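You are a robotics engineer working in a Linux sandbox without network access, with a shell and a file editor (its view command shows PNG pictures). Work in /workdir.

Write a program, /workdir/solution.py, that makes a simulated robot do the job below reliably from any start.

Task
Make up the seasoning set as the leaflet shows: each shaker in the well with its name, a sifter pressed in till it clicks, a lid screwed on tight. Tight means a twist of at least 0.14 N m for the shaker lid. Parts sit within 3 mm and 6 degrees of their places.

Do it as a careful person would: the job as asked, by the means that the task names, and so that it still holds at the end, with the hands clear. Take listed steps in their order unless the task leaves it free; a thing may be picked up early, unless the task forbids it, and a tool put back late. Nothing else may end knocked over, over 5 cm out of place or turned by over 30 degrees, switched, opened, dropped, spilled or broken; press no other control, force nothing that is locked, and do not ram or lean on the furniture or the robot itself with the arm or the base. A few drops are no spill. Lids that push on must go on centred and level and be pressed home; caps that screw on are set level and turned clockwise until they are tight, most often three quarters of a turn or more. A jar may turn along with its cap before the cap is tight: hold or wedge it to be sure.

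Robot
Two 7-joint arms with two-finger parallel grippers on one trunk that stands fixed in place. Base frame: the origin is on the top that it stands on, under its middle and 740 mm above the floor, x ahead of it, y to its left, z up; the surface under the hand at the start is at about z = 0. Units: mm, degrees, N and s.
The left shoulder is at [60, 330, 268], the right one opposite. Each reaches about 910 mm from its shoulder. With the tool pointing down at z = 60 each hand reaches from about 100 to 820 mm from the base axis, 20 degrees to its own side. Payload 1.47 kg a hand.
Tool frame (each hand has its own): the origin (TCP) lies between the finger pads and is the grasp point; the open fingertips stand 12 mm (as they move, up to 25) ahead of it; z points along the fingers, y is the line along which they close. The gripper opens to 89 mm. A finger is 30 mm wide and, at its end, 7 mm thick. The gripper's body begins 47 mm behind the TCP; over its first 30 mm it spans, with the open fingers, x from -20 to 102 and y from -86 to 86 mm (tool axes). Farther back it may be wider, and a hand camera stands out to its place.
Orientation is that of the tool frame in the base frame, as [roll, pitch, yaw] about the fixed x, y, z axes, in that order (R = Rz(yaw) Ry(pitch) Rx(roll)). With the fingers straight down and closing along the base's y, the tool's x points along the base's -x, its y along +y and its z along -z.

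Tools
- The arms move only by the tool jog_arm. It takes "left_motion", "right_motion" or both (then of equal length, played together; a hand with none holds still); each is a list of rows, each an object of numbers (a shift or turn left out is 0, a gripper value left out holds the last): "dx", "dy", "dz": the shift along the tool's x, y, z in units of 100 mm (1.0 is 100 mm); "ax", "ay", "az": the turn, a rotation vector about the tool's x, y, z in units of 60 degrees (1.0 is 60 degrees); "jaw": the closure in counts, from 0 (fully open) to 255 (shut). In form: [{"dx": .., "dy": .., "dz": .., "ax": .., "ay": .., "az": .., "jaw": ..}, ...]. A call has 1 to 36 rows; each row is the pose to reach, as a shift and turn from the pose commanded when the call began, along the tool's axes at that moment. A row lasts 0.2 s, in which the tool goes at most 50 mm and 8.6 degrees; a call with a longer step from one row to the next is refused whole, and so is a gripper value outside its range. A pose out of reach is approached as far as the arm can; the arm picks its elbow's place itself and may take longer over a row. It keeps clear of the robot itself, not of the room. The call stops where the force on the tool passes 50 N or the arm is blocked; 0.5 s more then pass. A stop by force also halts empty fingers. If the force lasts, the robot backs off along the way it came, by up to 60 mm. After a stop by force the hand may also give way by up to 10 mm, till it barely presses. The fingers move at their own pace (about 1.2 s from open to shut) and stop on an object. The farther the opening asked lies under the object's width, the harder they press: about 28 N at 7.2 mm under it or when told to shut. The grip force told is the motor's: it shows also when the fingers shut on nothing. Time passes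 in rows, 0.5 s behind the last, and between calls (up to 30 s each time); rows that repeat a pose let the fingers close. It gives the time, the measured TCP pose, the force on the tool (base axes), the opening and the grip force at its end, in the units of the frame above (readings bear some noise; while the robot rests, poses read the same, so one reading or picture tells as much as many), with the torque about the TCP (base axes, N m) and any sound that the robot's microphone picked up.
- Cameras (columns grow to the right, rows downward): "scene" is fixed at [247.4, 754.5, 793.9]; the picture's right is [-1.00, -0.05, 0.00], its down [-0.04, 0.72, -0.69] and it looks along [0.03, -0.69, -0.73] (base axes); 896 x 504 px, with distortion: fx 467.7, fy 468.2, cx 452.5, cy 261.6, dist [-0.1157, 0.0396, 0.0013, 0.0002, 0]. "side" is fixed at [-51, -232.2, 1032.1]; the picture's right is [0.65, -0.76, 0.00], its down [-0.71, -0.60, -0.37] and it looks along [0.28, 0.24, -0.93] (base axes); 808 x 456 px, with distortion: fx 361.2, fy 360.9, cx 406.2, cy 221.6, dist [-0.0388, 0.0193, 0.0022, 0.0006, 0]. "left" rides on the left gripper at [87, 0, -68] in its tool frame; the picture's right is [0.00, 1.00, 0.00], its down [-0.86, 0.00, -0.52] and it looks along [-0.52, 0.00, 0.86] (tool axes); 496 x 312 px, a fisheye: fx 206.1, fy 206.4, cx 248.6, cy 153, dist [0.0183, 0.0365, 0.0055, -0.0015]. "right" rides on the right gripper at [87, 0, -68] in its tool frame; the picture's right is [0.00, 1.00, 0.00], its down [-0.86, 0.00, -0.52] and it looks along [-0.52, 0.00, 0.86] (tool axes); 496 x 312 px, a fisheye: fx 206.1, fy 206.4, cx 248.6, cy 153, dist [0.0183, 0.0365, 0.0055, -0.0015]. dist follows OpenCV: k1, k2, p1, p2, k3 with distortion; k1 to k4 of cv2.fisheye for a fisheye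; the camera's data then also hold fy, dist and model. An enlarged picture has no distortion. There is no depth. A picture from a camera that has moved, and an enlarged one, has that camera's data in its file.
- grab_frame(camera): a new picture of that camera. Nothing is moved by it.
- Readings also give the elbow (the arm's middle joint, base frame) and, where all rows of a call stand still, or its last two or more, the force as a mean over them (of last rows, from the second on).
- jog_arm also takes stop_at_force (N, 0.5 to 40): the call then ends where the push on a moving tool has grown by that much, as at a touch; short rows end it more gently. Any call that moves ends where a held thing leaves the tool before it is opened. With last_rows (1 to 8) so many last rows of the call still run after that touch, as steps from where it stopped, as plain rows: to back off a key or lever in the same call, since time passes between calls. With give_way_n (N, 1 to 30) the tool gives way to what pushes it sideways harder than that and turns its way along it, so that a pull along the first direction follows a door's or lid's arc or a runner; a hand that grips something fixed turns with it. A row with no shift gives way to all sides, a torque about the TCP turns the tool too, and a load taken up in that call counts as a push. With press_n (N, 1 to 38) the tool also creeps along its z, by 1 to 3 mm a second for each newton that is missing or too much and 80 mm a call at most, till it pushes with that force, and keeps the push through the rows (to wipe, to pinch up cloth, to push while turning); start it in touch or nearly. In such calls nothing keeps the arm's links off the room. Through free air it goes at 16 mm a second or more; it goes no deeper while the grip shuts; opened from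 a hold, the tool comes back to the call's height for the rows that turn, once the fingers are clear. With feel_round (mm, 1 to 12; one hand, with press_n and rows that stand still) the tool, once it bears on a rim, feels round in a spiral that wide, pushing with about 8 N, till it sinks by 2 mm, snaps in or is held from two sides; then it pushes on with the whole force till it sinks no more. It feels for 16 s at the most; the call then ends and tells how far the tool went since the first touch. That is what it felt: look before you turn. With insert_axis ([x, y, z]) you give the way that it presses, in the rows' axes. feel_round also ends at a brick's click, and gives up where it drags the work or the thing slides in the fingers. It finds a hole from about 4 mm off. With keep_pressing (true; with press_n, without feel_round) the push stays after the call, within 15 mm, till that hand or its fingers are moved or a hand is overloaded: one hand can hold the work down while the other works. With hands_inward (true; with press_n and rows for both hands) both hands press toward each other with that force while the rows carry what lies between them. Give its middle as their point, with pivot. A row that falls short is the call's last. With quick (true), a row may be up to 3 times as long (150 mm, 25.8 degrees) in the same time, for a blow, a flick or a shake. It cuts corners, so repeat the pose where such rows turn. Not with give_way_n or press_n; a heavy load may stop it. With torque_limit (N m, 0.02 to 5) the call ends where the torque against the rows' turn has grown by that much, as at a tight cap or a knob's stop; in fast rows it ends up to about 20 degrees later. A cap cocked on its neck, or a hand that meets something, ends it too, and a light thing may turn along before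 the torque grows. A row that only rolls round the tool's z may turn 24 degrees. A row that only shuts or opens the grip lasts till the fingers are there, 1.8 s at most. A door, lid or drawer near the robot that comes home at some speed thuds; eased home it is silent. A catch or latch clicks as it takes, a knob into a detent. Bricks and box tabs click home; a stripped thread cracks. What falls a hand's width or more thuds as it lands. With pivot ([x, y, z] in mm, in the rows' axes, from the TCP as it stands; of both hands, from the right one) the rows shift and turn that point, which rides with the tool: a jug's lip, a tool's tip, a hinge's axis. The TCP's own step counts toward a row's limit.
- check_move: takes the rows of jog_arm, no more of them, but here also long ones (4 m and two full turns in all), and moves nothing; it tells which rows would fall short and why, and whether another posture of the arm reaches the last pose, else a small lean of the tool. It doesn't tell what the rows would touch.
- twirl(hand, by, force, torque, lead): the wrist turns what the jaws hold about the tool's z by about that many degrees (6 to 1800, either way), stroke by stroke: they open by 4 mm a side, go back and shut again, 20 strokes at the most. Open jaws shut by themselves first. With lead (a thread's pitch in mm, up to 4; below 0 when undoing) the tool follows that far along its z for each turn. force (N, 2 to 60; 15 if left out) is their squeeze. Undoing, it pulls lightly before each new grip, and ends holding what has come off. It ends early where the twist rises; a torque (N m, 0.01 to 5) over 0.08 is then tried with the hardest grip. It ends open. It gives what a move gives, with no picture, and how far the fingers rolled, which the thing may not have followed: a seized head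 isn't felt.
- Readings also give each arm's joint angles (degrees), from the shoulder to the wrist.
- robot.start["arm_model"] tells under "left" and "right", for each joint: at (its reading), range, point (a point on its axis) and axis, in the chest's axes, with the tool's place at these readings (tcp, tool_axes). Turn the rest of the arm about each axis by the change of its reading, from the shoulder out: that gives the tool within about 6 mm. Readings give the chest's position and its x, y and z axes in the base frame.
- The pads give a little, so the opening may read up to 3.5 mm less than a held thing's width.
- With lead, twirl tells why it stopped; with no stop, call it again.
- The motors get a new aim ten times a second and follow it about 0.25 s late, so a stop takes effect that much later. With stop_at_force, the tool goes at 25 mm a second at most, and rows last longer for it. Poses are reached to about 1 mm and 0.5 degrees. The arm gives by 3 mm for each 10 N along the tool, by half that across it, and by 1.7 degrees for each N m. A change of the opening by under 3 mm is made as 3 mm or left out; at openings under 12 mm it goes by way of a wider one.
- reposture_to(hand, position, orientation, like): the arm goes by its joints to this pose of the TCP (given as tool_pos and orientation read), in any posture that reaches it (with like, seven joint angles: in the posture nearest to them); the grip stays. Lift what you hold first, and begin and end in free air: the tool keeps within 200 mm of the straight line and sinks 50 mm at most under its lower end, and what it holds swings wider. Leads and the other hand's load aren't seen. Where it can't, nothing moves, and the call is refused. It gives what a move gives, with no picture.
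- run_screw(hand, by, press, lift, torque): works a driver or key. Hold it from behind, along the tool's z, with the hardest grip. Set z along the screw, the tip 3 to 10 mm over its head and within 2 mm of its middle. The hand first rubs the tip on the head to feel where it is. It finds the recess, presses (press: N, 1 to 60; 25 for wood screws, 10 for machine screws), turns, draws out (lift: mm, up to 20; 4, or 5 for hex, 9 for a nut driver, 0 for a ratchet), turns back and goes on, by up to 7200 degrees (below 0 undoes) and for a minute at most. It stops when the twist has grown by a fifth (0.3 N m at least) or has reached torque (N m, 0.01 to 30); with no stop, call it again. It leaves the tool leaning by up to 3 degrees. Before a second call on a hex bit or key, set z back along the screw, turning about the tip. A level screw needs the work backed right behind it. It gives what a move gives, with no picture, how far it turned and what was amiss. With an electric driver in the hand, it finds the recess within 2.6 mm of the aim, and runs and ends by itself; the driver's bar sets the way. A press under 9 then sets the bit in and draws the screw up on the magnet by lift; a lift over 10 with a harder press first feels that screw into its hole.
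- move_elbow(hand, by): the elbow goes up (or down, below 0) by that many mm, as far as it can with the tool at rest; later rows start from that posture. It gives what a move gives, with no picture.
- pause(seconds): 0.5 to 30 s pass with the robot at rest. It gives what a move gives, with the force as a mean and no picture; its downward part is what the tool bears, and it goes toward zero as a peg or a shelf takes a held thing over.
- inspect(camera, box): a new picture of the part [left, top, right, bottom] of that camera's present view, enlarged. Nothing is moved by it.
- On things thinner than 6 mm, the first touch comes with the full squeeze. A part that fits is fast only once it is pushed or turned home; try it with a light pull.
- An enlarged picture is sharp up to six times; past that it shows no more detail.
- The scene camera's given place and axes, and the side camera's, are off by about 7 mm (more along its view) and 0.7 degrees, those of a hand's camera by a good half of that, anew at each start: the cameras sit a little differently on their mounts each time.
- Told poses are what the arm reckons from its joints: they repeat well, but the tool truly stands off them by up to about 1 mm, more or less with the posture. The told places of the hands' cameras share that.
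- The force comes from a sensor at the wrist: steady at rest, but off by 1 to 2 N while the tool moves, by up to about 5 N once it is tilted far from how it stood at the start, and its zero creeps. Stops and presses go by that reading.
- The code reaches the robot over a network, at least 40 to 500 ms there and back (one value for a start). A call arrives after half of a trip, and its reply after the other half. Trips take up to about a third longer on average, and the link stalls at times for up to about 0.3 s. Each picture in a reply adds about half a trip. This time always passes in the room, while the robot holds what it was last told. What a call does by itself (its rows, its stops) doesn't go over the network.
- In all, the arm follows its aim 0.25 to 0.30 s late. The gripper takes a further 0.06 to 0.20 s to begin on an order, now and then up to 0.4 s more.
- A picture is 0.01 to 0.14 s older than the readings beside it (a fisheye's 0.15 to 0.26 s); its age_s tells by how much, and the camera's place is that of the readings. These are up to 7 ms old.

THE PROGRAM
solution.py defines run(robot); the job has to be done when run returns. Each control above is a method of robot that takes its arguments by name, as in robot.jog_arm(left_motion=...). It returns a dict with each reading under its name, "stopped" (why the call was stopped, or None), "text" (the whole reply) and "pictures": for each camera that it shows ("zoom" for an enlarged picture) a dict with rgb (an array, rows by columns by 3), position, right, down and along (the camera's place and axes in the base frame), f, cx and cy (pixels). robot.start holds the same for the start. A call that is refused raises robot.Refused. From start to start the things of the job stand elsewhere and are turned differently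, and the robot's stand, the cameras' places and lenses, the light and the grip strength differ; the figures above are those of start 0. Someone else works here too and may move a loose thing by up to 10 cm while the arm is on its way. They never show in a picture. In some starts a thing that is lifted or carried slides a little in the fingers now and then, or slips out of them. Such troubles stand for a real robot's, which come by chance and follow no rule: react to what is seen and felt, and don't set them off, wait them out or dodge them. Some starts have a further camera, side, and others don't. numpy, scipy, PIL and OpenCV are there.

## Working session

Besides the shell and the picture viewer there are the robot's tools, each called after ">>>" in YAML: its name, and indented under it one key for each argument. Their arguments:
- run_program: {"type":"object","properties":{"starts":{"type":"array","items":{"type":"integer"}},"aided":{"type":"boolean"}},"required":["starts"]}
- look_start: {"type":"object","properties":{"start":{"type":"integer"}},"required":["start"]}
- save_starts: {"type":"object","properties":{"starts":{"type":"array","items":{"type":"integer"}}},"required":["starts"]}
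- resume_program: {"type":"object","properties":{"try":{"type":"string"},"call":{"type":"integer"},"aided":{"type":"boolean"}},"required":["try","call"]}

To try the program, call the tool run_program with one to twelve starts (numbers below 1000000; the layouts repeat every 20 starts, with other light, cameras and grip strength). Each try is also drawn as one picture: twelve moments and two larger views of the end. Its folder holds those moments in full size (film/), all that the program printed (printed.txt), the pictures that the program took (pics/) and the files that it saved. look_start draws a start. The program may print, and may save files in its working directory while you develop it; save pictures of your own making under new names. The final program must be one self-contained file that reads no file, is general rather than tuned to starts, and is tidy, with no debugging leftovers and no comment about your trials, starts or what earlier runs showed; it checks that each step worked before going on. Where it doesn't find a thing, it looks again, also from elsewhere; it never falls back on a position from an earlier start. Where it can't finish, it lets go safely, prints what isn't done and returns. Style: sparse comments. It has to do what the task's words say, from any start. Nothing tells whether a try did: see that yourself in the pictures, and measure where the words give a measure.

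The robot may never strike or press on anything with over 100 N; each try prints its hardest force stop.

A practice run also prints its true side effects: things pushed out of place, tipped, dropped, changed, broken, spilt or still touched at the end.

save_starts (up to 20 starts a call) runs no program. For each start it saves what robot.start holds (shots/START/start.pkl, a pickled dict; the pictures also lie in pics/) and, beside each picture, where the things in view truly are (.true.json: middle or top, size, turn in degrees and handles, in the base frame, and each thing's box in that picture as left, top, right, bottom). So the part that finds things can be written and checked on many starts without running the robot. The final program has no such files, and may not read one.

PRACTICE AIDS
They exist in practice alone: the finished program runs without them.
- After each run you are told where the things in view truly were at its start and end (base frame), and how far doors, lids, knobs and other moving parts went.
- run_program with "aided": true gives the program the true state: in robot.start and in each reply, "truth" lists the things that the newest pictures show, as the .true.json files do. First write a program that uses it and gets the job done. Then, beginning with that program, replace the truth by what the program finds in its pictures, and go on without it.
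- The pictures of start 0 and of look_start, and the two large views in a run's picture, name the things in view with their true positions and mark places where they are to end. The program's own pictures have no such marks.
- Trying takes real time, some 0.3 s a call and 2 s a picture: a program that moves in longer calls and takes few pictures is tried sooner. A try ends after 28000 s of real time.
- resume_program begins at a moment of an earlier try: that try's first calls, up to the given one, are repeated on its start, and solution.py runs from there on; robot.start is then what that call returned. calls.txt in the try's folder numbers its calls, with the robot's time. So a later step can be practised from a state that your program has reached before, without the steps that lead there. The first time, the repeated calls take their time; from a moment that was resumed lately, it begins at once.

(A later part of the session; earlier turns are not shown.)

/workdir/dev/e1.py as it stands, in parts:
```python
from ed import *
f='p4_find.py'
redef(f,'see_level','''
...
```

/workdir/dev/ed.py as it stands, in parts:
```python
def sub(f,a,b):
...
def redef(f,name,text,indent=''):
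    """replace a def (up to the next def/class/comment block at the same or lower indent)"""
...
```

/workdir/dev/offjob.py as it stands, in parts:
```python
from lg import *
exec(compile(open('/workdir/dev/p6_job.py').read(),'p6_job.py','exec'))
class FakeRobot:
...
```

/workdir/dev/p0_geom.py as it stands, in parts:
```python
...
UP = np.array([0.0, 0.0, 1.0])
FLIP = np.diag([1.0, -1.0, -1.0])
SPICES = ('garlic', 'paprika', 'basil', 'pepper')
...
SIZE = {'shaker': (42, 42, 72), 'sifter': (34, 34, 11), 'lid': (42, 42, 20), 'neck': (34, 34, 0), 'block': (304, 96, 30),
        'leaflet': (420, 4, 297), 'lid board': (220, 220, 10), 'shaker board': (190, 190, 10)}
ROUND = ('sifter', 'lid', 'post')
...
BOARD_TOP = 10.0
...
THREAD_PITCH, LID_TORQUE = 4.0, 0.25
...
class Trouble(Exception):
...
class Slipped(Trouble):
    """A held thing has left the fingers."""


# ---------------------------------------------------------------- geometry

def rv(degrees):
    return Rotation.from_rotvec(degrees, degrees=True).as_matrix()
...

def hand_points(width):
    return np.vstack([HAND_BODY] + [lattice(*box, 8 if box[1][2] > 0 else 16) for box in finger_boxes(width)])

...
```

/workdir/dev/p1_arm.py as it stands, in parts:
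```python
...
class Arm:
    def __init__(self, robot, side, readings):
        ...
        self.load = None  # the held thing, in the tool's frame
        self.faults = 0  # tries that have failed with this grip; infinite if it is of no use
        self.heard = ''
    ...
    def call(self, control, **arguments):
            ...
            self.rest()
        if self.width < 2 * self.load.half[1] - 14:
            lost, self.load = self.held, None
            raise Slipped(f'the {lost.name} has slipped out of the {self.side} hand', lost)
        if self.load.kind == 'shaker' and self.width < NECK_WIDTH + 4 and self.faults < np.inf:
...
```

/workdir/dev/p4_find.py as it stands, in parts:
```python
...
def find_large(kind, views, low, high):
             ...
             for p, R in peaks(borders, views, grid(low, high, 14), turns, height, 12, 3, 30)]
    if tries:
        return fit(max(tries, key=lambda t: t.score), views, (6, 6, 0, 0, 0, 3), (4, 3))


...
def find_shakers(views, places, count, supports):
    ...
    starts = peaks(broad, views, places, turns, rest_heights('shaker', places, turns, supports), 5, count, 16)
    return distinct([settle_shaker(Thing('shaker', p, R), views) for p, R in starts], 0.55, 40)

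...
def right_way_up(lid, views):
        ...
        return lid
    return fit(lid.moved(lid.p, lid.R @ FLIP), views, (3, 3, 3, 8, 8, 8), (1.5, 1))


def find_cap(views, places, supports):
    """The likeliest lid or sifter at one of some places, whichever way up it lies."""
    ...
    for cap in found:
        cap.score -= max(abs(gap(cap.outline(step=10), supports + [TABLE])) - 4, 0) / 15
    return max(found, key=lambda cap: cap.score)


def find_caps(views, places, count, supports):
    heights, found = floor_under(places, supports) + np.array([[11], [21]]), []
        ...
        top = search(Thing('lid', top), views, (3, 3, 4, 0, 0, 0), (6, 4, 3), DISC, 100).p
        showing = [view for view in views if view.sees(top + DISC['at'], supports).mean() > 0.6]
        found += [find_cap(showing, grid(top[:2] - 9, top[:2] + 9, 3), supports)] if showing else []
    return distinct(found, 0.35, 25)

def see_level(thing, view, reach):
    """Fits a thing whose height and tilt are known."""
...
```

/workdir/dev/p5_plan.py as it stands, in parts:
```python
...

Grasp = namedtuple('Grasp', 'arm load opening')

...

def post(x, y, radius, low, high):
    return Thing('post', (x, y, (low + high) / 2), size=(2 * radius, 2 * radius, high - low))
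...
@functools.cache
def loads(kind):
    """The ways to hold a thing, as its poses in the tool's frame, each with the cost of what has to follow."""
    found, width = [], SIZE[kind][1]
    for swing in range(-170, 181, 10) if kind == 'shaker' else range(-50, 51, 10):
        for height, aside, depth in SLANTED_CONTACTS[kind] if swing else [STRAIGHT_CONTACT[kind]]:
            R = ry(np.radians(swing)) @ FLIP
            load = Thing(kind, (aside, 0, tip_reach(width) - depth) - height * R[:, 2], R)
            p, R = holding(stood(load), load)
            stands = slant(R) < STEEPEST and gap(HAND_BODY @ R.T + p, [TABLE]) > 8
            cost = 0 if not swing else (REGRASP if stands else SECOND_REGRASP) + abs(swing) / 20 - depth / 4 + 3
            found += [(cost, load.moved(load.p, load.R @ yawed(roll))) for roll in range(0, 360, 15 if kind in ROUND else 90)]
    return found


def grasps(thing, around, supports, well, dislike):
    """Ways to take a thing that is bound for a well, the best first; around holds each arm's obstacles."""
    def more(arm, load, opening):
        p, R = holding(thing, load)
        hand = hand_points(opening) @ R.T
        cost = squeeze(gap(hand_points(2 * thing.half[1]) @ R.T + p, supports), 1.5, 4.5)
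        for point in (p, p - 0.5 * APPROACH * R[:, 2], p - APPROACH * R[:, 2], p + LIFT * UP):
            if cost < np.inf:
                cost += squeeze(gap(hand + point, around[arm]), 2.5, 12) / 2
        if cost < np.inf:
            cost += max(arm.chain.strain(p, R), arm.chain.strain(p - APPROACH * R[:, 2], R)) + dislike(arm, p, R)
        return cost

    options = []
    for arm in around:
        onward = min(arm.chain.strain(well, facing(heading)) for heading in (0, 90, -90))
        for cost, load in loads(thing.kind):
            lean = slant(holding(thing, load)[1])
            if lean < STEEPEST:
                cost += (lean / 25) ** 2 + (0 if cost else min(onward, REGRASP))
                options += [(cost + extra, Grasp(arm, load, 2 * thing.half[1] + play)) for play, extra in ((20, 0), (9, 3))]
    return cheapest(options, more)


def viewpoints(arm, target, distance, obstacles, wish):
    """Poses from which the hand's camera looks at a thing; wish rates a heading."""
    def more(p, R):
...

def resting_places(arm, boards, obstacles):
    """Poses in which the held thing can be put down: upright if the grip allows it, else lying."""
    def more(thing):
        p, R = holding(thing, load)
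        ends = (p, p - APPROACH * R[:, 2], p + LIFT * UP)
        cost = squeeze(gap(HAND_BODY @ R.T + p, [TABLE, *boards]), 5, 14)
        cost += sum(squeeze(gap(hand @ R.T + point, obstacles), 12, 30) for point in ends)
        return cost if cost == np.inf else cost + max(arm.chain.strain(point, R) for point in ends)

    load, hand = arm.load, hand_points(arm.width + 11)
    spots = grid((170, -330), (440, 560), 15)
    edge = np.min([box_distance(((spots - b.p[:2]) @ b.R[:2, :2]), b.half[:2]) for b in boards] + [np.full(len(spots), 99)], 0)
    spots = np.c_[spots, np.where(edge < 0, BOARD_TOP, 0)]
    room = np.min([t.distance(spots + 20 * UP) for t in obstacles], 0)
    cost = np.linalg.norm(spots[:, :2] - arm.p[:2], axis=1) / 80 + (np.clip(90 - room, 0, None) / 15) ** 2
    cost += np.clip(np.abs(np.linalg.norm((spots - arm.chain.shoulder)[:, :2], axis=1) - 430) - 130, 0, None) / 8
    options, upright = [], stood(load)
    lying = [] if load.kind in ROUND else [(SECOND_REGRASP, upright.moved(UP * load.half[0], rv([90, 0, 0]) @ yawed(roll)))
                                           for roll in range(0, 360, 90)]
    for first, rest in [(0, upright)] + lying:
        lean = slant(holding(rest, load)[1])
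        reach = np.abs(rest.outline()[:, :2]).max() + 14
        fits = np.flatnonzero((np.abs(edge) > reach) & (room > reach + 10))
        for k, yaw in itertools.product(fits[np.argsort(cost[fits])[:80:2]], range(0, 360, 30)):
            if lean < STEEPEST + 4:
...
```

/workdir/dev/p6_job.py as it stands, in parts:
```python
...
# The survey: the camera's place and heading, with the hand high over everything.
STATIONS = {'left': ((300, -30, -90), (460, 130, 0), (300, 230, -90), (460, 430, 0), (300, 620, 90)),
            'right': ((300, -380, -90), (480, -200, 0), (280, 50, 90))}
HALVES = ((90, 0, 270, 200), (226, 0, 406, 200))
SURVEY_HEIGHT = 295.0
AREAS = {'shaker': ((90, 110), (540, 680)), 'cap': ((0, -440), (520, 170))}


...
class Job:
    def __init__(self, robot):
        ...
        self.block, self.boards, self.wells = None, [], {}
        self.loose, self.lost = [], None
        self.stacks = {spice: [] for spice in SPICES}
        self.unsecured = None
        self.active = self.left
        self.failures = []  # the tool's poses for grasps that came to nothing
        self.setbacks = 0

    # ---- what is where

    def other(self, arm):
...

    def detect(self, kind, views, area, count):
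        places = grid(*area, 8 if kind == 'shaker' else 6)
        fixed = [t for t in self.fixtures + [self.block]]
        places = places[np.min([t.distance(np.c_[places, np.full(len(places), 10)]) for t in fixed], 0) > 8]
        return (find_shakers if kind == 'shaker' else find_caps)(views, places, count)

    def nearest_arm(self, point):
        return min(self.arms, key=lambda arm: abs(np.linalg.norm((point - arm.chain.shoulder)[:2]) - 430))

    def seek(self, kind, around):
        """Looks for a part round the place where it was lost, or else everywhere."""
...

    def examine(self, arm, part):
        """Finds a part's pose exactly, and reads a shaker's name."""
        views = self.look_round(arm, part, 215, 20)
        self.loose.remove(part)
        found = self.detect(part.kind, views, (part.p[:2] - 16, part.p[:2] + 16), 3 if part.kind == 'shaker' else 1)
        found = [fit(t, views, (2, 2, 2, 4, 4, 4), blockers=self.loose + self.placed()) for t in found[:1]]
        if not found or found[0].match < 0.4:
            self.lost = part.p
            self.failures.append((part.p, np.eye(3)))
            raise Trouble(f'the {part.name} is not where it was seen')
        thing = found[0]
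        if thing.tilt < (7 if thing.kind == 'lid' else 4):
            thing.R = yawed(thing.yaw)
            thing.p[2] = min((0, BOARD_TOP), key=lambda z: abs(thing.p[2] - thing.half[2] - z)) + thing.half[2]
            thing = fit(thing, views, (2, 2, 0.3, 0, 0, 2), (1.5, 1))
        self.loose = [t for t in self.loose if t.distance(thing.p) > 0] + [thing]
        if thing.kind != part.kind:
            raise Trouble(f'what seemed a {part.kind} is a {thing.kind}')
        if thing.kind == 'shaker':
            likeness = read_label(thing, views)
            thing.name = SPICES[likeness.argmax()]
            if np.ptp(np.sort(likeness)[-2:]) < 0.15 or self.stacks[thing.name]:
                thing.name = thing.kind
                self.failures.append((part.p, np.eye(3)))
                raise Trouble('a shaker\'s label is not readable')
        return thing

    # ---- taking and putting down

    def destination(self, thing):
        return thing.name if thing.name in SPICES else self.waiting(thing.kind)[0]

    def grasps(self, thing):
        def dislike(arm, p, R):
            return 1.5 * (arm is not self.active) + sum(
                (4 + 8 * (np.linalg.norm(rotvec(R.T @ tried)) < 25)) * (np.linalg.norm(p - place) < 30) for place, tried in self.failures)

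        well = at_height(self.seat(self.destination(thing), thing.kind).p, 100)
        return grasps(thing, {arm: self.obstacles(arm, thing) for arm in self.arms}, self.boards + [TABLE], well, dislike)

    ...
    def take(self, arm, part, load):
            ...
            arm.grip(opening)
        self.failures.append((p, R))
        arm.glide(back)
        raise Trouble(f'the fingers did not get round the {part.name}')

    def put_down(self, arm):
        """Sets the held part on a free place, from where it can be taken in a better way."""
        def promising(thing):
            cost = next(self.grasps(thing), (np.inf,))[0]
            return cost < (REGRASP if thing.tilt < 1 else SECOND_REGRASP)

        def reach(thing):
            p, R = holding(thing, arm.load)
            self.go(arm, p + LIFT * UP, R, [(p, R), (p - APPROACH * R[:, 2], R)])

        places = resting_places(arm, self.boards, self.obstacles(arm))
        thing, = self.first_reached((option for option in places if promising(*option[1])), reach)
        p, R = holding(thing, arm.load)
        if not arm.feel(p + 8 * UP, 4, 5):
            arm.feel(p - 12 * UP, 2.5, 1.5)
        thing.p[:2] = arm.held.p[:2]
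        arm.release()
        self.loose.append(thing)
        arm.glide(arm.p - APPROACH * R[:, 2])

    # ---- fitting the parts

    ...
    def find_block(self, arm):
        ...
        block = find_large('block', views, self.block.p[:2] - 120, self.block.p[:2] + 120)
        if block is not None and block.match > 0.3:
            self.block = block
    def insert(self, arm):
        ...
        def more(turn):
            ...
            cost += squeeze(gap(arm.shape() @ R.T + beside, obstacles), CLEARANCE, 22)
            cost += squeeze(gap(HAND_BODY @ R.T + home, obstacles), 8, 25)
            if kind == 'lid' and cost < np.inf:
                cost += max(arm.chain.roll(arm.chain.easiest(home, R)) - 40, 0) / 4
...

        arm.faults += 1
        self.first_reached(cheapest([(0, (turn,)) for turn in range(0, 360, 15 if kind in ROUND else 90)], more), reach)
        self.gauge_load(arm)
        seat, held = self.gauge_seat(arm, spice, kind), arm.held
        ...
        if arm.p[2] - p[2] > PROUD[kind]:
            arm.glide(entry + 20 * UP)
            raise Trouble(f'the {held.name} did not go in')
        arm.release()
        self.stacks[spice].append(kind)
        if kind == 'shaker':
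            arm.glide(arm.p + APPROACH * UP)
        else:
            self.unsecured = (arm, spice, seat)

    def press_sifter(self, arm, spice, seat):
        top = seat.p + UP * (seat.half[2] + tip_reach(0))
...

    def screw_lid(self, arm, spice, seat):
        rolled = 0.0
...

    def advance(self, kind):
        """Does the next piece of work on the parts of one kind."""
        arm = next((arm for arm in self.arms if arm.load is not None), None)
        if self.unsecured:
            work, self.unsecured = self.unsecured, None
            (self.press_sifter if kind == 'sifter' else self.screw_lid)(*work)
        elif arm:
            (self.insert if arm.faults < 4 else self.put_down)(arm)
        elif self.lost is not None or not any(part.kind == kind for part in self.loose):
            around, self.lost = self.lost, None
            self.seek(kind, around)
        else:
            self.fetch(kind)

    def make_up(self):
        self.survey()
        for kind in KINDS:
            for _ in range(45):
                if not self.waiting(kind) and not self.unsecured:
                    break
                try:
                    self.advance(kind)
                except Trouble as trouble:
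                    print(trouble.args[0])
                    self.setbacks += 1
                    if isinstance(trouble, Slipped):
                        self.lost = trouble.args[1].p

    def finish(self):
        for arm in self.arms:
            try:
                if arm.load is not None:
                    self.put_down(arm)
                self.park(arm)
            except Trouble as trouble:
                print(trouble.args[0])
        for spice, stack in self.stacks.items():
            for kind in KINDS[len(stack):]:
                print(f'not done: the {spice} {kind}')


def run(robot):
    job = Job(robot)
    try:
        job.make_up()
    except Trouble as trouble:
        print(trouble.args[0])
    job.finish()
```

View /workdir/pics/m.png

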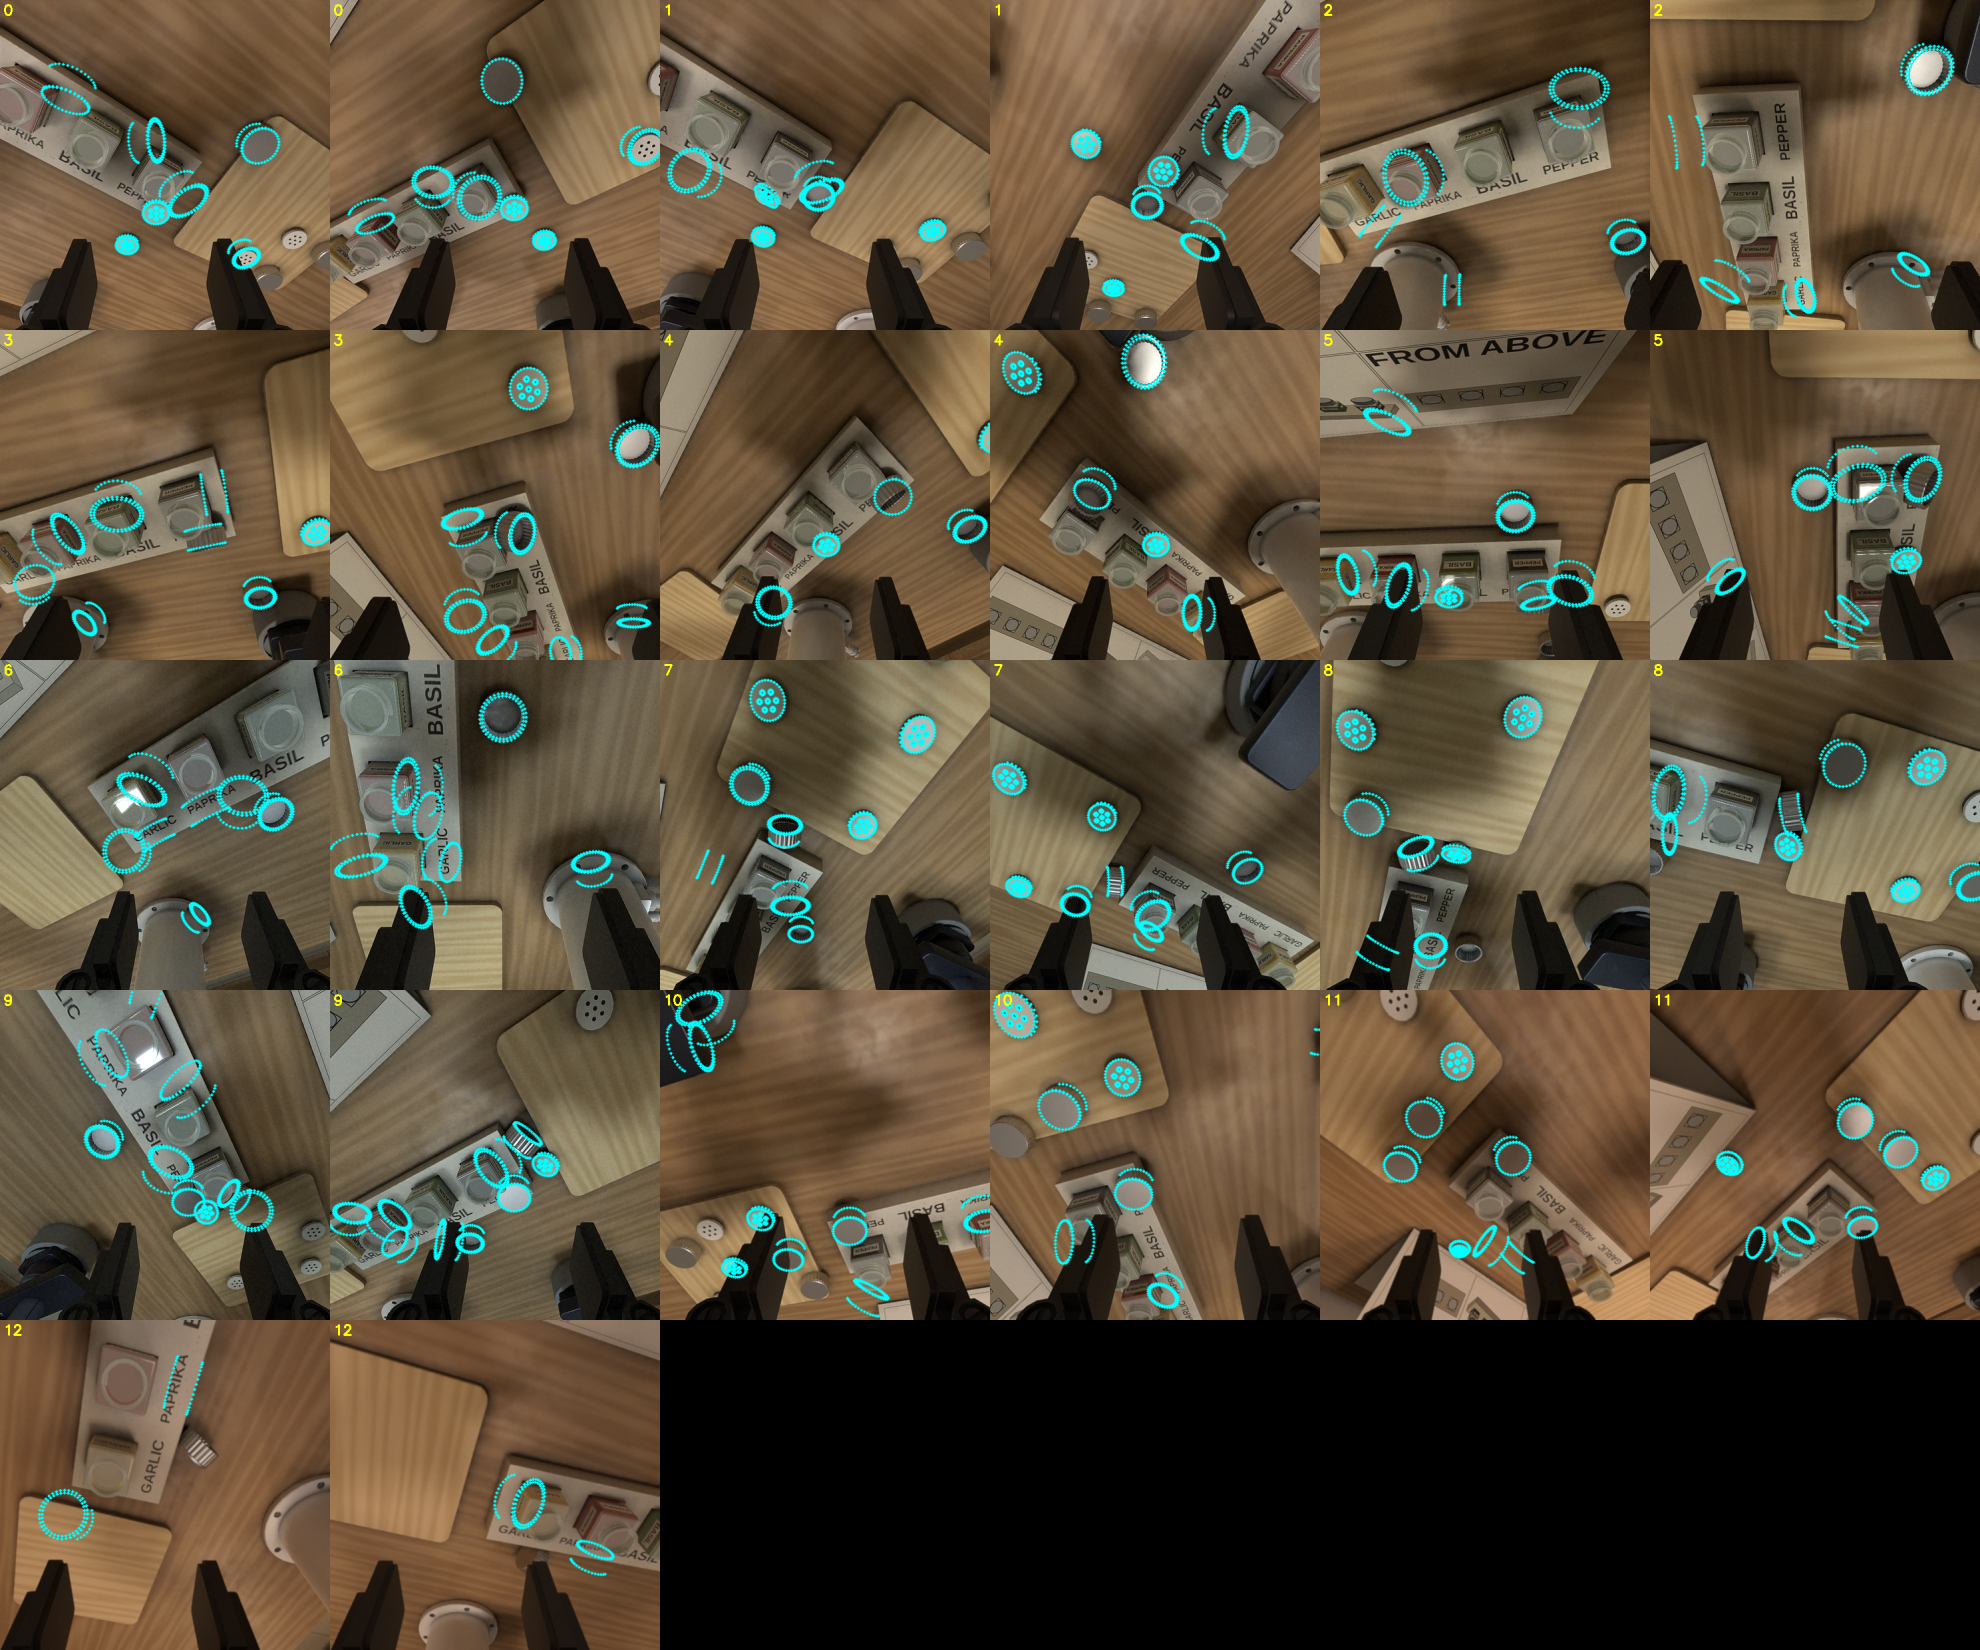

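```bash
cd /workdir/dev; python3 - <<'E'
from ed import *
# ---- p4
sub('p4_find.py','def find_cap(views, places, supports):','def find_cap(views, places, supports, solids):')
sub('p4_find.py','''        cap.score -= max(abs(gap(cap.outline(step=10), supports + [TABLE])) - 4, 0) / 15
    return max(found, key=lambda cap: cap.score)
''','''        cap.score -= max(abs(gap(cap.outline(step=10), supports + solids + [TABLE])) - 4, 0) / 15
    return max(found, key=lambda cap: cap.score)
''')
sub('p4_find.py','def find_caps(views, places, count, supports):','def find_caps(views, places, count, supports, solids):')
sub('p4_find.py',"DISC['at'], supports).mean()","DISC['at'], supports + solids).mean()")
sub('p4_find.py',"top[:2] + 9, 3), supports)]","top[:2] + 9, 3), supports, solids)]")
sub('p4_find.py',"for p, R in starts], 0.55, 40)","for p, R in starts], 0.35, 40)")
sub('p4_find.py','''    return fit(lid.moved(lid.p, lid.R @ FLIP), views, (3, 3, 3, 8, 8, 8), (1.5, 1))
''','''    other = lid.moved(lid.p, lid.R @ FLIP)
    other.score = lid.score
    return fit(other, views, (3, 3, 3, 8, 8, 8), (1.5, 1))
''')
# ---- p5
s=open('p5_plan.py').read()
a=s.index("Grasp = namedtuple"); b=s.index("def post(")
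s=s[:a]+'''Grasp = namedtuple('Grasp', 'arm load width opening final')
Rest = namedtuple('Rest', 'released tilt fall')

# Where the pads meet a thing: its width there, height over its middle, offset along the tool's x, depth behind the fingertips.
PLUG_WIDTH = 26.6
STRAIGHT_CONTACT = {'shaker': (42, 10, 0, 12), 'sifter': (34, 3.5, 0, 4), 'lid': (42, 2.5, 0, 7.5)}
OTHER_CONTACTS = {'shaker': [(42, height, 0, depth) for height in (10, 0) for depth in (12, 7)],
                  'sifter': [(34, 3.5, x, 3.3) for x in (0, 8, -8)] + [(PLUG_WIDTH, -2, x, 2) for x in (0, 13.5, -13.5)],
                  'lid': [(42, height, x, 6) for height in (3, -3) for x in (0, 8, -8)]}
APPROACH, LIFT, STEEPEST = 65.0, 45.0, 61.0

# The tilts at which a thing can lie, with how far off them and how high it may be let go, and the cost of going on from there.
LEEWAY = {'shaker': {0: 3, 90: 15}, 'sifter': {0: 81, 180: 20}, 'lid': {0: 25, 90: 10, 180: 20}}
FALL = {'shaker': 0.5, 'sifter': 14, 'lid': 3}
REGRASP = {0: 18, 90: 65, 180: 115}


'''+s[b:]
open('p5_plan.py','w').write(s)
redef('p5_plan.py','stood','''
def rests(load, width):
    """Ways to let go of a held thing on the table, each with its cost."""
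    def lowest(points):
        return (points @ turns[:, 2].T).min(0)

    pitches = np.arange(-60, 68, 2.5)
    turns = facing(0, pitches)
    bottom = lowest(load.outline(step=7))
    fall = np.maximum(bottom - np.minimum(lowest(HAND_BODY) - 6, lowest(hand_points(width)) - 0.5), 0)
    tilts = np.degrees(np.arccos(np.clip(turns[:, 2] @ load.R[:, 2], -1, 1)))
    for tilt, leeway in LEEWAY[load.kind].items():
        off = np.abs(tilts - tilt)
        cost = np.where((off <= leeway) & (fall <= FALL[load.kind]), off / 3 + fall + (pitches / 30) ** 2, np.inf)
        k = cost.argmin()
        if cost[k] < np.inf:
            height = turns[k, 2] @ load.p - bottom[k] + fall[k]
            yield REGRASP[tilt] + cost[k], Rest(load.moved(height * UP, turns[k] @ load.R), tilt, fall[k])


def toppled(rest):
    """The thing, once it has come to lie."""
    thing = rest.released
    lean = lean_of(thing.R[:, 2])
    lying = thing.moved(thing.p, rv(rest.tilt * unit(lean) - lean) @ thing.R)
    lying.p[2] += thing.outline()[:, 2].min() - rest.fall - lying.outline()[:, 2].min()
    return lying
''')
redef('p5_plan.py','loads','''
def loads(kind):
    """The ways to hold a thing: the cost of what has to follow, its pose in the tool's frame, and its width there."""
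    def between_pads(R, width, height, aside, depth):
        return Thing(kind, (aside, 0, tip_reach(width) - depth) - height * R[:, 2], R), width

    others = [between_pads(ry(np.radians(swing)) @ FLIP, *contact) for swing in range(-170, 181, 10) for contact in OTHER_CONTACTS[kind]]
    others += [between_pads(rv([90, 0, 0]), SIZE[kind][2], 0, 0, -3)] * (kind == 'lid')
    found = [(0, *between_pads(FLIP, *STRAIGHT_CONTACT[kind]))]
    for load, width in others:
        flange = Thing('post', load.place([0, 0, 3.5]), load.R, (34, 34, 4))
        cost = min((cost for cost, _ in rests(load, width)), default=np.inf)
        if cost < np.inf and (width != PLUG_WIDTH or gap(hand_points(width), [flange]) > 0.5):
            found.append((cost + 3 + (load.p[2] - tip_reach(width)) / 4 + abs(load.p[0]) / 8, load, width))
    return [(cost, load.moved(load.p, load.R @ yawed(roll)), width)
            for cost, load, width in found for roll in range(0, 360, 15 if kind in ROUND else 90)]
''')
redef('p5_plan.py','grasps','''
def grasps(thing, around, supports, well, dislike):
    """Ways to take a thing that is bound for a well, the best first; around holds each arm's obstacles."""
    def more(arm, load, width, opening, _):
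        p, R = holding(thing, load)
        cost = squeeze(gap(hand_points(width) @ R.T + p, supports), 1.5, 4.5)
        if cost == np.inf:
            return cost
        hand = hand_points(opening) @ R.T
        for point in (p, p - 0.5 * APPROACH * R[:, 2], p - APPROACH * R[:, 2], p + LIFT * UP):
            room = gap(hand + point, around[arm])
            if room < -2:
                return np.inf
            cost += min(squeeze(room, 2.5, 12) / 2, 150 - 10 * room)  # a graze is the last resort
        return cost + max(arm.chain.strain(p, R), arm.chain.strain(p - APPROACH * R[:, 2], R)) + dislike(arm, p, R)

    options = []
    for arm in around:
        onward = min(arm.chain.strain(well, facing(heading)) for heading in (0, 90, -90))
        for cost, load, width in loads(thing.kind):
            lean = slant(thing.R @ load.R.T)
            if lean < STEEPEST:
                first = (cost or min(onward, REGRASP[0])) + (lean / 25) ** 2
                options += [(first + extra, Grasp(arm, load, width, width + play, not cost)) for play, extra in ((20, 0), (9, 3))]
    return cheapest(options, more)
''')
redef('p5_plan.py','resting_places','''
def resting_places(arm, boards, obstacles):
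    """Where and how the held thing can be put down: upright if the grip allows it."""
    def more(thing, *_):
        p, R = holding(thing, arm.load)
        ends = (p, p - APPROACH * R[:, 2], p + LIFT * UP)
        cost = squeeze(gap(HAND_BODY @ R.T + p, [TABLE, *boards]), 5, 14)
        cost += sum(squeeze(gap(hand @ R.T + point, obstacles), 12, 30) for point in ends)
        return cost if cost == np.inf else cost + max(arm.chain.strain(point, R) for point in ends)

    hand, spots = hand_points(arm.width + 11), grid((170, -330), (440, 560), 15)
    edge = np.min([box_distance(((spots - b.p[:2]) @ b.R[:2, :2]), b.half[:2]) for b in boards] + [np.full(len(spots), 99)], 0)
    spots = np.c_[spots, floor_under(spots, boards)]
    room = np.min([t.distance(spots + 20 * UP) for t in obstacles], 0)
    cost = np.linalg.norm(spots[:, :2] - arm.p[:2], axis=1) / 80 + (np.clip(90 - room, 0, None) / 15) ** 2
    cost += np.clip(np.abs(np.linalg.norm((spots - arm.chain.shoulder)[:, :2], axis=1) - 430) - 130, 0, None) / 8
    options = []
    for first, (thing, tilt, fall) in rests(arm.load, arm.width):
        reach = np.abs(thing.outline()[:, :2]).max() + 14 + fall
        fits = np.flatnonzero((np.abs(edge) > reach) & (room > reach + 10))
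        options += [(first + cost[k], Rest(thing.moved(spots[k] + thing.p, yawed(yaw) @ thing.R), tilt, fall))
                    for k in fits[np.argsort(cost[fits])[:80:2]] for yaw in range(0, 360, 30)]
    return cheapest(options, more)
''')
sub('p0_geom.py','def hand_points(width):\n','@functools.lru_cache(64)\ndef hand_points(width):\n')
# ---- p1
sub('p1_arm.py','''        self.faults = 0 ''','''        self.gripped = 0.0  # the opening at which it was taken
        self.faults = 0 ''')
sub('p1_arm.py','self.width < 2 * self.load.half[1] - 14','self.width < 0.65 * self.gripped')
E
cat > t_loads.py <<'E'
from lib import *
for kind in ('shaker','sifter','lid'):
    t=time.time(); L=loads(kind); n=24 if kind in ROUND else 4; print(kind,len(L),'%.1fs'%(time.time()-t))
    rows={}
    for c,l,w in L[::n]:
        a=FLIP@l.R[:,2]; sw=round(np.degrees(np.arctan2(a[0],a[2]))) if abs(a[1])<.5 else 999
        rows.setdefault(sw,[]).append('%.0f%s'%(c,'p' if w==PLUG_WIDTH else ''))
    print('  '.join('%d:%s'%(k,','.join(v)) for k,v in sorted(rows.items())))
E
python3 t_loads.py
```

```text
shaker 512 0.1s
-140:70,70,71,71  -130:67,68,68,69  -120:66,67,66,67  -110:66,67,65,67  -100:66,67,65,66  -90:66,68,65,66  -80:67,68,65,66  -70:67,69,65,67  -60:68,70,66,67  -50:24,25,67,68  -40:22,24,20,21  -30:22,23,19,20  -20:21,22,18,20  -10:21,22,18,19  0:0,20,22,18,19  10:21,22,18,19  20:21,22,18,20  30:22,23,19,20  40:22,24,20,21  50:23,25,21,22  60:24,26,22,23  70:26,27,24,25  80:67,68,65,66  90:66,68,65,66  100:66,67,65,66  110:66,67,65,67  120:66,67,66,67  130:66,67,67,68  140:67,68,68,69  150:67,69,69,70  160:69,71,71,73  170:73,74,75
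sifter 3168 0.2s
-180:118,119,119,118p,120p,120p  -170:119,121,120,120p  -160:121,123,121,120p  -150:123,125,122,121p  -140:125,129,123,122p  -130:128,133,124,122p  -120:51,50,57,62p  -110:46,46,47,50p  -100:43,43,44,47p  -90:40,40,40,44p  -80:36,37,37,41p  -70:33,34,34  -60:31,31,32  -50:27,28,30  -40:25,25,27  -30:23,23,25  -20:22,23,24  -10:21,22,22  0:0,21,22,22  10:21,22,22  20:22,24,23  30:23,25,23  40:25,27,24  50:27,30,25  60:29,32,26  70:30,34,29  80:32,36,31,41p  90:34,39,35,44p  100:37,41,38,47p  110:40,45,41,50p  120:43,47,44,54p  130:46,51,47,59p  140:50,55,50,63p  150:123,122,125,121p  160:121,121,123,120p  170:119,120,121,120p
lid 5232 0.3s
-180:116,117,117,117,118,118  -170:117,119,117,117,118,118  -160:119,120,118,118,119,119  -150:121,122,119,119,121,119  -140:73,72,120,73,73,120  -130:69,69,70,70,69,71  -120:67,68,68,68,69,69  -110:67,68,67,68,68,69  -100:67,68,67,67,67,68  -90:67,68,67,67,67,68  -80:67,68,67,67,67,68  -70:68,69,68,67,67,68  -60:29,30,32,67,29,68  -50:27,27,28,27,26,31  -40:23,24,26,25,23,28  -30:22,22,24,24,22,25  -20:21,22,22,22,21,23  -10:20,21,21,20,20,22  0:0,20,21,21,19,20,20  10:20,21,21,20,22,20  20:21,22,22,22,23,21  30:22,24,22,24,25,22  40:23,26,23,25,28,23  50:25,28,24,27,31,24  60:26,29,25,29,68,25  70:27,32,27,31,68,27  80:30,34,31,32,68,30  90:67,67,33,67,68,67  100:67,67,68,67,68,67  110:67,67,68,68,69,68  120:67,68,68,68,69,69  130:68,69,69,69,70,69  140:69,70,70,70,72,71  150:70,73,71,71,74,72  160:72,75,73,74,76,74  170:117,117,119,117,118,118  999:69
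```

```bash
cd /workdir/dev; python3 - <<'E'
from ed import *
sub('p5_plan.py','''    others = [between_pads(ry(np.radians(swing)) @ FLIP, *contact) for swing in range(-170, 181, 10) for contact in OTHER_CONTACTS[kind]]
''','''    others = [between_pads(ry(np.radians(swing)) @ FLIP, *contact)
              for swing in (*range(-170, 181, 10), -125, 145) for contact in OTHER_CONTACTS[kind]]
''')
sub('p5_plan.py','''supports), 1.5, 4.5)
''','''supports), 1.5, 4.5) + squeeze(gap(HAND_BODY @ R.T + p, supports), 4, 12)
''')
f='p6_job.py'; I='    '
sub(f,"""STATIONS = {'left': ((300, -30, -90), (460, 130, 0), (300, 230, -90), (460, 430, 0), (300, 620, 90)),
            'right': ((300, -380, -90), (480, -200, 0), (280, 50, 90))}""",
"""STATIONS = {'left': ((300, -30, -90), (460, 130, 0), (330, 130, 0), (300, 230, -90), (460, 430, 0), (300, 620, 90)),
            'right': ((300, -380, -90), (480, -200, 0), (330, -130, 0), (280, 50, 90))}""")
sub(f,"""AREAS = {'shaker': ((90, 110), (540, 680)), 'cap': ((0, -440), (520, 170))}
""","""AREAS = {'left': ((90, 110), (540, 680)), 'right': ((0, -440), (520, 170)), 'all': ((0, -440), (620, 700))}
SURE = 0.6  # the score from which a part seen in the survey is taken to be there
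FAULTS = (Trouble, ArithmeticError, LookupError, ValueError)
""")
sub(f,"""        self.loose, self.lost = [], None
        self.stacks = {spice: [] for spice in SPICES}
        self.unsecured = None
        self.active = self.left
        self.failures = []  # the tool's poses for grasps that came to nothing
        self.setbacks = 0
""","""        self.stacks = {spice: [] for spice in SPICES}
        self.loose, self.doubts = [], []  # parts that lie about, and what may be such a part
        self.lost, self.swept = None, False
        self.active = self.left
        self.failures = []  # the tool's poses at which something came to nothing
        self.snags = dict.fromkeys(SPICES, 0)
        self.setbacks = 0
""")
redef(f,'note','''
    def unknown(self, things):
        """Leaves out the things in whose place something is known to be."""
        known = self.obstacles(self.left)
        return [thing for thing in things if all(t.distance(thing.p) > (8 if t in self.loose else 0) for t in known)]

    def lose(self, place, *likely):
        self.lost, self.doubts, self.swept = place, list(likely), False
''',I)
redef(f,'survey','''
    def find_layout(self):
        """Finds the block and learns how the cameras sit; gives the pictures of each arm's side."""
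        left = self.sweep(self.left)
        self.block = find_large('block', left, (130, -50), (450, 320))
        if self.block.match < 0.1:
            raise Trouble('the block is not found')
        self.wells = read_wells(self.block, self.study_block(self.left))
        right = self.sweep(self.right)
        self.study_block(self.right)
        return left, right

    def survey(self):
        left, right = self.find_layout()
        leaflet = find_large('leaflet', left, (380, -100), (720, 420))
        if leaflet.match > 0.2:
            behind = yawed(leaflet.yaw)
            self.unseen = [leaflet, Thing('wall', leaflet.p + behind @ (0, 200, 0), behind, (2000, 200, 2000))]
        boards = [find_large('shaker board', left, (130, 230), (470, 620)), find_large('lid board', right, (130, -370), (470, 0))]
        self.boards = [board for board in boards if board.match > 0.2]
        found = self.detect('shaker', left, AREAS['left'], 10) + self.detect('lid', right, AREAS['right'], 14)
        for kind in KINDS:
            self.loose += [t for t in found if t.kind == kind and t.score > SURE][:len(SPICES)]
        self.doubts = self.unknown(found)
''',I)
redef(f,'detect','''
    def detect(self, kind, views, area, count):
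        """Shakers, or caps of both kinds, that are not yet known of; the likeliest first."""
        supports, solids = self.boards + [self.block], self.fixtures + self.placed() + self.loose
        places = grid(*area, 8 if kind == 'shaker' else 6)
        spots = np.c_[places, floor_under(places, supports) + 10]
        places = places[np.min([t.distance(spots) for t in self.obstacles(self.left)], 0) > 6]
        return self.unknown(find_shakers(views, places, count, supports) if kind == 'shaker' else
                            find_caps(views, places, count, supports, solids))
''',I)
redef(f,'seek','''
    def seek(self, kind):
        """Looks for a part round the place where it was lost, or else everywhere."""
        around, self.lost = self.lost, None
        if around is not None:
            area = Thing('area', at_height(around, 20), size=(260, 260, 2))
            views = self.look_round(self.nearest_arm(area.p), area, 340, 20)
            self.doubts = self.detect(kind, views, (area.p[:2] - 175, area.p[:2] + 175), 14)[:3]
        else:
            self.swept = True
            views = self.sweep(self.left) + self.sweep(self.right)
            self.doubts = self.detect(kind, views, AREAS['all'], 30)[:5]
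''',I)
redef(f,'examine','''
    def examine(self, arm, part):
        """Finds a part's pose exactly, and reads a shaker's name."""
        self.doubts = [t for t in self.doubts if t is not part]
        views = self.look_round(arm, part, 215, 20)
        if part in self.loose:
            self.loose.remove(part)
            self.lose(part.p)
        supports, solids = self.boards + [self.block], self.placed() + self.loose
        if part.name == 'seat':
            supports, solids = [post(*part.p[:2], 60, -10, part.p[2] - part.half[2])], []
        if part.kind == 'shaker':
            found = find_shakers(views, grid(part.p[:2] - 16, part.p[:2] + 16, 8), 3, supports)
        else:
            found = [find_cap(views, grid(part.p[:2] - 18, part.p[:2] + 18, 3), supports, solids + self.fixtures)]
            found = [right_way_up(t, views) if t.kind == 'lid' else t for t in found if t.score > 0.7]
        found = [fit(t, views, (2, 2, 2, 4, 4, 4), (1.5, 1), solids) for t in found[:1]]
        if not found or found[0].match < 0.4 or any(t.distance(found[0].p) < 0 for t in self.placed() if t.kind == found[0].kind):
            raise Trouble(f'the {part.kind} is not where it was thought to be')
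        thing = laid_flat(found[0], views)
        self.loose = [t for t in self.loose if t.distance(thing.p) > 0] + [thing]
        if thing.kind == 'shaker':
            likeness = read_label(thing, views)
            spice = SPICES[likeness.argmax()]
            if np.ptp(np.sort(likeness)[-2:]) < 0.15 or self.stacks[spice]:
                self.failures.append((part.p, np.eye(3)))
                raise Trouble('a shaker\\'s label is not readable')
            thing.name = spice
        return thing
''',I)
sub('p4_find.py','def see_level(','''def laid_flat(thing, views):
    """A thing that nearly stands on one of its ends is made to."""
    if (7 if thing.kind == 'lid' else 4) < thing.tilt < 173:
        return thing
    flat = thing.moved(thing.p, yawed(thing.yaw) @ (FLIP if thing.tilt > 90 else np.eye(3)))
    for floor in (0, BOARD_TOP, SIZE['block'][2]):
        if abs(thing.p[2] - thing.half[2] - floor) < 5:
            flat.p[2] = floor + thing.half[2]
    return fit(flat, views, (2, 2, 0.3, 0, 0, 2), (1.5, 1))


def see_level(''')
sub('p4_find.py','''    if tries:
        return fit(max(tries, key=lambda t: t.score), views, (6, 6, 0, 0, 0, 3), (4, 3))
''','''    return fit(max(tries, key=lambda t: t.score), views, (6, 6, 0, 0, 0, 3), (4, 3))
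''')
redef(f,'destination','''
    def destination(self, thing):
        if thing.name in SPICES:
            return thing.name
        return min(self.waiting(thing.kind), key=lambda spice: self.snags[spice] // 4)

    def disfavour(self, p, R):
        return sum((4 + 8 * (np.linalg.norm(rotvec(R.T @ tried)) < 25)) * (np.linalg.norm(p - place) < 30)
                   for place, tried in self.failures)
''',I)
redef(f,'grasps','''
    def grasps(self, thing):
        well = at_height(self.seat(self.destination(thing), thing.kind).p, 100)
        return grasps(thing, {arm: self.obstacles(arm, thing) for arm in self.arms}, self.boards + [TABLE], well,
                      lambda arm, p, R: 1.5 * (arm is not self.active) + self.disfavour(p, R))
''',I)
redef(f,'fetch','''
    def fetch(self, kind, part, arm):
        """Has a close look at a part and takes it."""
        def reach(arm, load, width, opening, _):
            p, R = holding(part, load)
            self.go(arm, p - APPROACH * R[:, 2], R, [(p, R)])
            arm.grip(opening)

        part = self.examine(arm, part)
        if part.kind != kind:
            raise Trouble(f'what might have been a {kind} is a {part.kind}')
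        grasp = self.first_reached(self.grasps(part), reach)
        arm = grasp.arm
        view = arm.picture(part.outline(10))
        seen = search(part, [view], (1.5, 1.5, 0, 0, 0, 0), (3, 2, 1.5), count=100)
        self.loose.remove(part)
        seen = fit(seen, [view], (2, 2, 0.3, 0, 0, 0), (1.5, 1), self.loose)
        self.lose(part.p, part)
        if seen.match < 0.3:
            self.failures.append(holding(part, grasp.load))
            raise Trouble(f'the {part.name} has been moved')
        for spice in self.waiting('sifter') * (kind == 'sifter'):
            if np.abs(seen.p - self.seat(spice, kind).p).max() < 4:
                return self.press_sifter(arm, spice, self.seat(spice, kind).moved(at_height(seen.p, SEAT[kind])), True)
        self.take(seen, grasp)
        self.lose(None)
        arm.glide(arm.p + LIFT * UP)
''',I)
redef(f,'take','''
    def take(self, part, grasp):
        arm, (p, R) = grasp.arm, holding(part, grasp.load)
        touched = arm.feel(p - 6 * R[:, 2], 6, 5) or arm.settle(p - 5 * R[:, 2], R, 0.8) or arm.feel(p, 4)
        if np.linalg.norm(arm.p - p) < 4.5:
            if touched:
                arm.glide(arm.p - 2.5 * R[:, 2])
            arm.grip(0)
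            if -4 < arm.width - grasp.width < (2.5 if grasp.final else 9):
                arm.load = part.moved((part.p - arm.p) @ arm.R * (1, 0, 1), grasp.load.R)
                arm.gripped, arm.faults = arm.width, 0 if grasp.final else 9
                return
            arm.grip(grasp.opening)
        self.failures.append((p, R))
        arm.glide(p - APPROACH * R[:, 2])
        raise Trouble(f'the fingers did not get round the {part.name}')
''',I)
redef(f,'put_down','''
    def put_down(self, arm):
        """Sets the held part on a free place, from where it can be taken in a better way."""
        def promising(rest):
            return next(self.grasps(toppled(rest)), (np.inf,))[0] < REGRASP[rest.tilt]

        def reach(thing, *_):
            p, R = holding(thing, arm.load)
            self.go(arm, p + LIFT * UP, R, [(p, R), (p - APPROACH * R[:, 2], R)])

        places = itertools.islice(resting_places(arm, self.boards, self.obstacles(arm)), 60 if arm.faults < 12 else None)
        arm.faults += 1
        rest = self.first_reached((place for place in places if arm.faults > 11 or promising(place[1])), reach)
        p, R = holding(rest.released, arm.load)
        if not arm.feel(p + 8 * UP, 4, 5):
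            arm.feel(p - 12 * UP * (rest.fall == 0), 2.5, 1.5)
        rest.released.p[:2] = arm.held.p[:2]
        arm.release()
        self.loose.append(toppled(rest))
        arm.glide(arm.p - APPROACH * R[:, 2])
''',I)
sub(f,"        if block is not None and block.match > 0.3:","        if block.match > 0.3:")
sub(f,'''            cost += squeeze(gap(HAND_BODY @ R.T + home, obstacles), 8, 25)
''','''            cost += squeeze(gap(HAND_BODY @ R.T + home, obstacles), 8, 25) + self.disfavour(home, R) / 4
''')
sub(f,'''        arm.faults += 1
        self.first_reached(cheapest(''','''        arm.faults += 1
        self.snags[spice] += 1
        self.first_reached(cheapest(''')
sub(f,'''            arm.glide(entry + 20 * UP)
            raise Trouble(f'the {held.name} did not go in')
        arm.release()
        self.stacks[spice].append(kind)
        if kind == 'shaker':
            arm.glide(arm.p + APPROACH * UP)
        else:
            self.unsecured = (arm, spice, seat)
''','''            self.failures.append((p, R))
            arm.glide(entry + 20 * UP)
            raise Trouble(f'the {held.name} did not go in')
        self.lose(seat.p, self.on_seat(spice, kind))
        arm.release()
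        if kind == 'shaker':
            self.done(spice, kind)
            arm.glide(arm.p + APPROACH * UP)
        elif kind == 'sifter':
            self.press_sifter(arm, spice, seat, False)
        else:
            self.screw_lid(arm, spice)

    def on_seat(self, spice, kind):
        """A part as it would lie loosely in its place."""
        seat = self.seat(spice, kind)
        return Thing(kind, seat.p + UP * PROUD[kind] / 2, seat.R, name='seat')

    def done(self, spice, kind):
        self.stacks[spice].append(kind)
        self.snags[spice] = 0
        self.lose(None)
''')
redef(f,'press_sifter','''
    def press_sifter(self, arm, spice, seat, seen):
        """Presses till the click. One that is seen in its neck and takes the hardest push in silence was home before."""
        top = seat.p + UP * (seat.half[2] + tip_reach(0))
        R = facing(heading_and_lean(arm.R)[0])
        arm.glide(top + 14 * UP, R)
        arm.grip(0)
        arm.settle(top + 8 * UP, R)
        arm.feel(top - 2 * UP, 4, 1.5)
        for force in (18, 26, 34):
            if not re.search('snap|click', arm.heard):
                arm.jog([{}] * 5, press_n=force)
        home = seen or re.search('snap|click', arm.heard)
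        if home:
            self.done(spice, 'sifter')
        arm.glide(top + 30 * UP, R)
        arm.grip(54)
        if not home:
            raise Trouble(f'the {spice} sifter did not click')
''',I)
redef(f,'screw_lid','''
    def screw_lid(self, arm, spice):
        """Turns the lid tight. One that binds early or never does is taken off again."""
        rolled = 0.0
        for _ in range(2):
            text = arm.call('twirl', hand=arm.side, by=720, force=20, torque=LID_TORQUE, lead=THREAD_PITCH)['text']
            rolled += sum(map(float, re.findall(r'fingers rolled: (-?[\\d.]+)', text)))
            tight = 'rose to the torque' in text
            if tight:
                break
        if tight and rolled > 270:
            self.done(spice, 'lid')
        else:
            arm.call('twirl', hand=arm.side, by=-900, force=30, torque=3 * LID_TORQUE, lead=-THREAD_PITCH)
            arm.grip(54)
        arm.glide(arm.p + 45 * UP)
        if spice in self.waiting('lid'):
            raise Trouble(f'the {spice} lid did not come tight')
''',I)
redef(f,'advance','''
    def advance(self, kind):
        """Does the next piece of work on the parts of one kind."""
        arm = next((arm for arm in self.arms if arm.load is not None), None)
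        parts = [t for t in self.loose if t.kind == kind]
        missing = len(parts) < len(self.waiting(kind))
        doubts = [t for t in self.doubts if (t.kind in ROUND) == (kind in ROUND)]
        if arm:
            (self.insert if arm.faults < 4 else self.put_down)(arm)
        elif missing and doubts:
            part = max(doubts, key=lambda t: t.score + 0.3 * (t.kind == kind))
            self.fetch(kind, part, self.nearest_arm(part.p))
        elif missing and (self.lost is not None or not self.swept or not parts):
            self.seek(kind)
        else:
            _, grasp, part = min(((*next(self.grasps(t), (np.inf, None)), t) for t in parts), key=lambda plan: plan[0])
            self.fetch(kind, part, grasp.arm if grasp else self.nearest_arm(part.p))

    def attempt(self, step, *arguments):
        """Runs a step, takes note of what went wrong in it, and tells whether it worked."""
        try:
            step(*arguments)
            return True
        except FAULTS as trouble:
            print(trouble)
            self.setbacks += 1
            if isinstance(trouble, Slipped):
                part = trouble.part
                seats = [self.on_seat(spice, part.kind) for spice in self.waiting(part.kind)]
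                self.lose(part.p, *[t for t in seats if np.linalg.norm((t.p - part.p)[:2]) < 20])
            return False
''',I)
redef(f,'make_up','''
    def make_up(self):
        if not any(self.attempt(self.survey) for _ in range(3)):
            return
        for kind in KINDS:
            tries = 0
            while self.waiting(kind) and tries < 40:
                before = len(self.waiting(kind))
                self.attempt(self.advance, kind)
                tries = tries + 1 if len(self.waiting(kind)) == before else 0

    def let_go(self, arm):
        """Lowers the held part till it touches something, and leaves it there."""
        arm.feel(at_height(arm.p, 20), 3, 5)
        arm.release()
        arm.glide(arm.p - APPROACH * arm.R[:, 2])
''',I)
redef(f,'finish','''
    def finish(self):
        for arm in self.arms:
            for step in (self.put_down, self.let_go):
                if arm.load is not None:
                    arm.faults = np.inf
                    self.attempt(step, arm)
            self.attempt(self.park, arm)
        for spice, stack in self.stacks.items():
            for kind in KINDS[len(stack):]:
                print(f'not done: the {spice} {kind}')
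''',I)
redef(f,'run','''
def run(robot):
    job = Job(robot)
    job.make_up()
    job.finish()
''')
sub('p0_geom.py','''    """A held thing has left the fingers."""
''','''    """A held thing has left the fingers."""

    def __init__(self, part):
        super().__init__(f'the {part.name} has slipped out of the fingers')
        self.part = part
''')
sub('p1_arm.py',"raise Slipped(f'the {lost.name} has slipped out of the {self.side} hand', lost)","raise Slipped(lost)")
E
sed -n 1,200p p6_job.py | grep -n "unsecured\|self.note" ; grep -n "unsecured\|\.note(" p*.py
```

```text
(no output)
```

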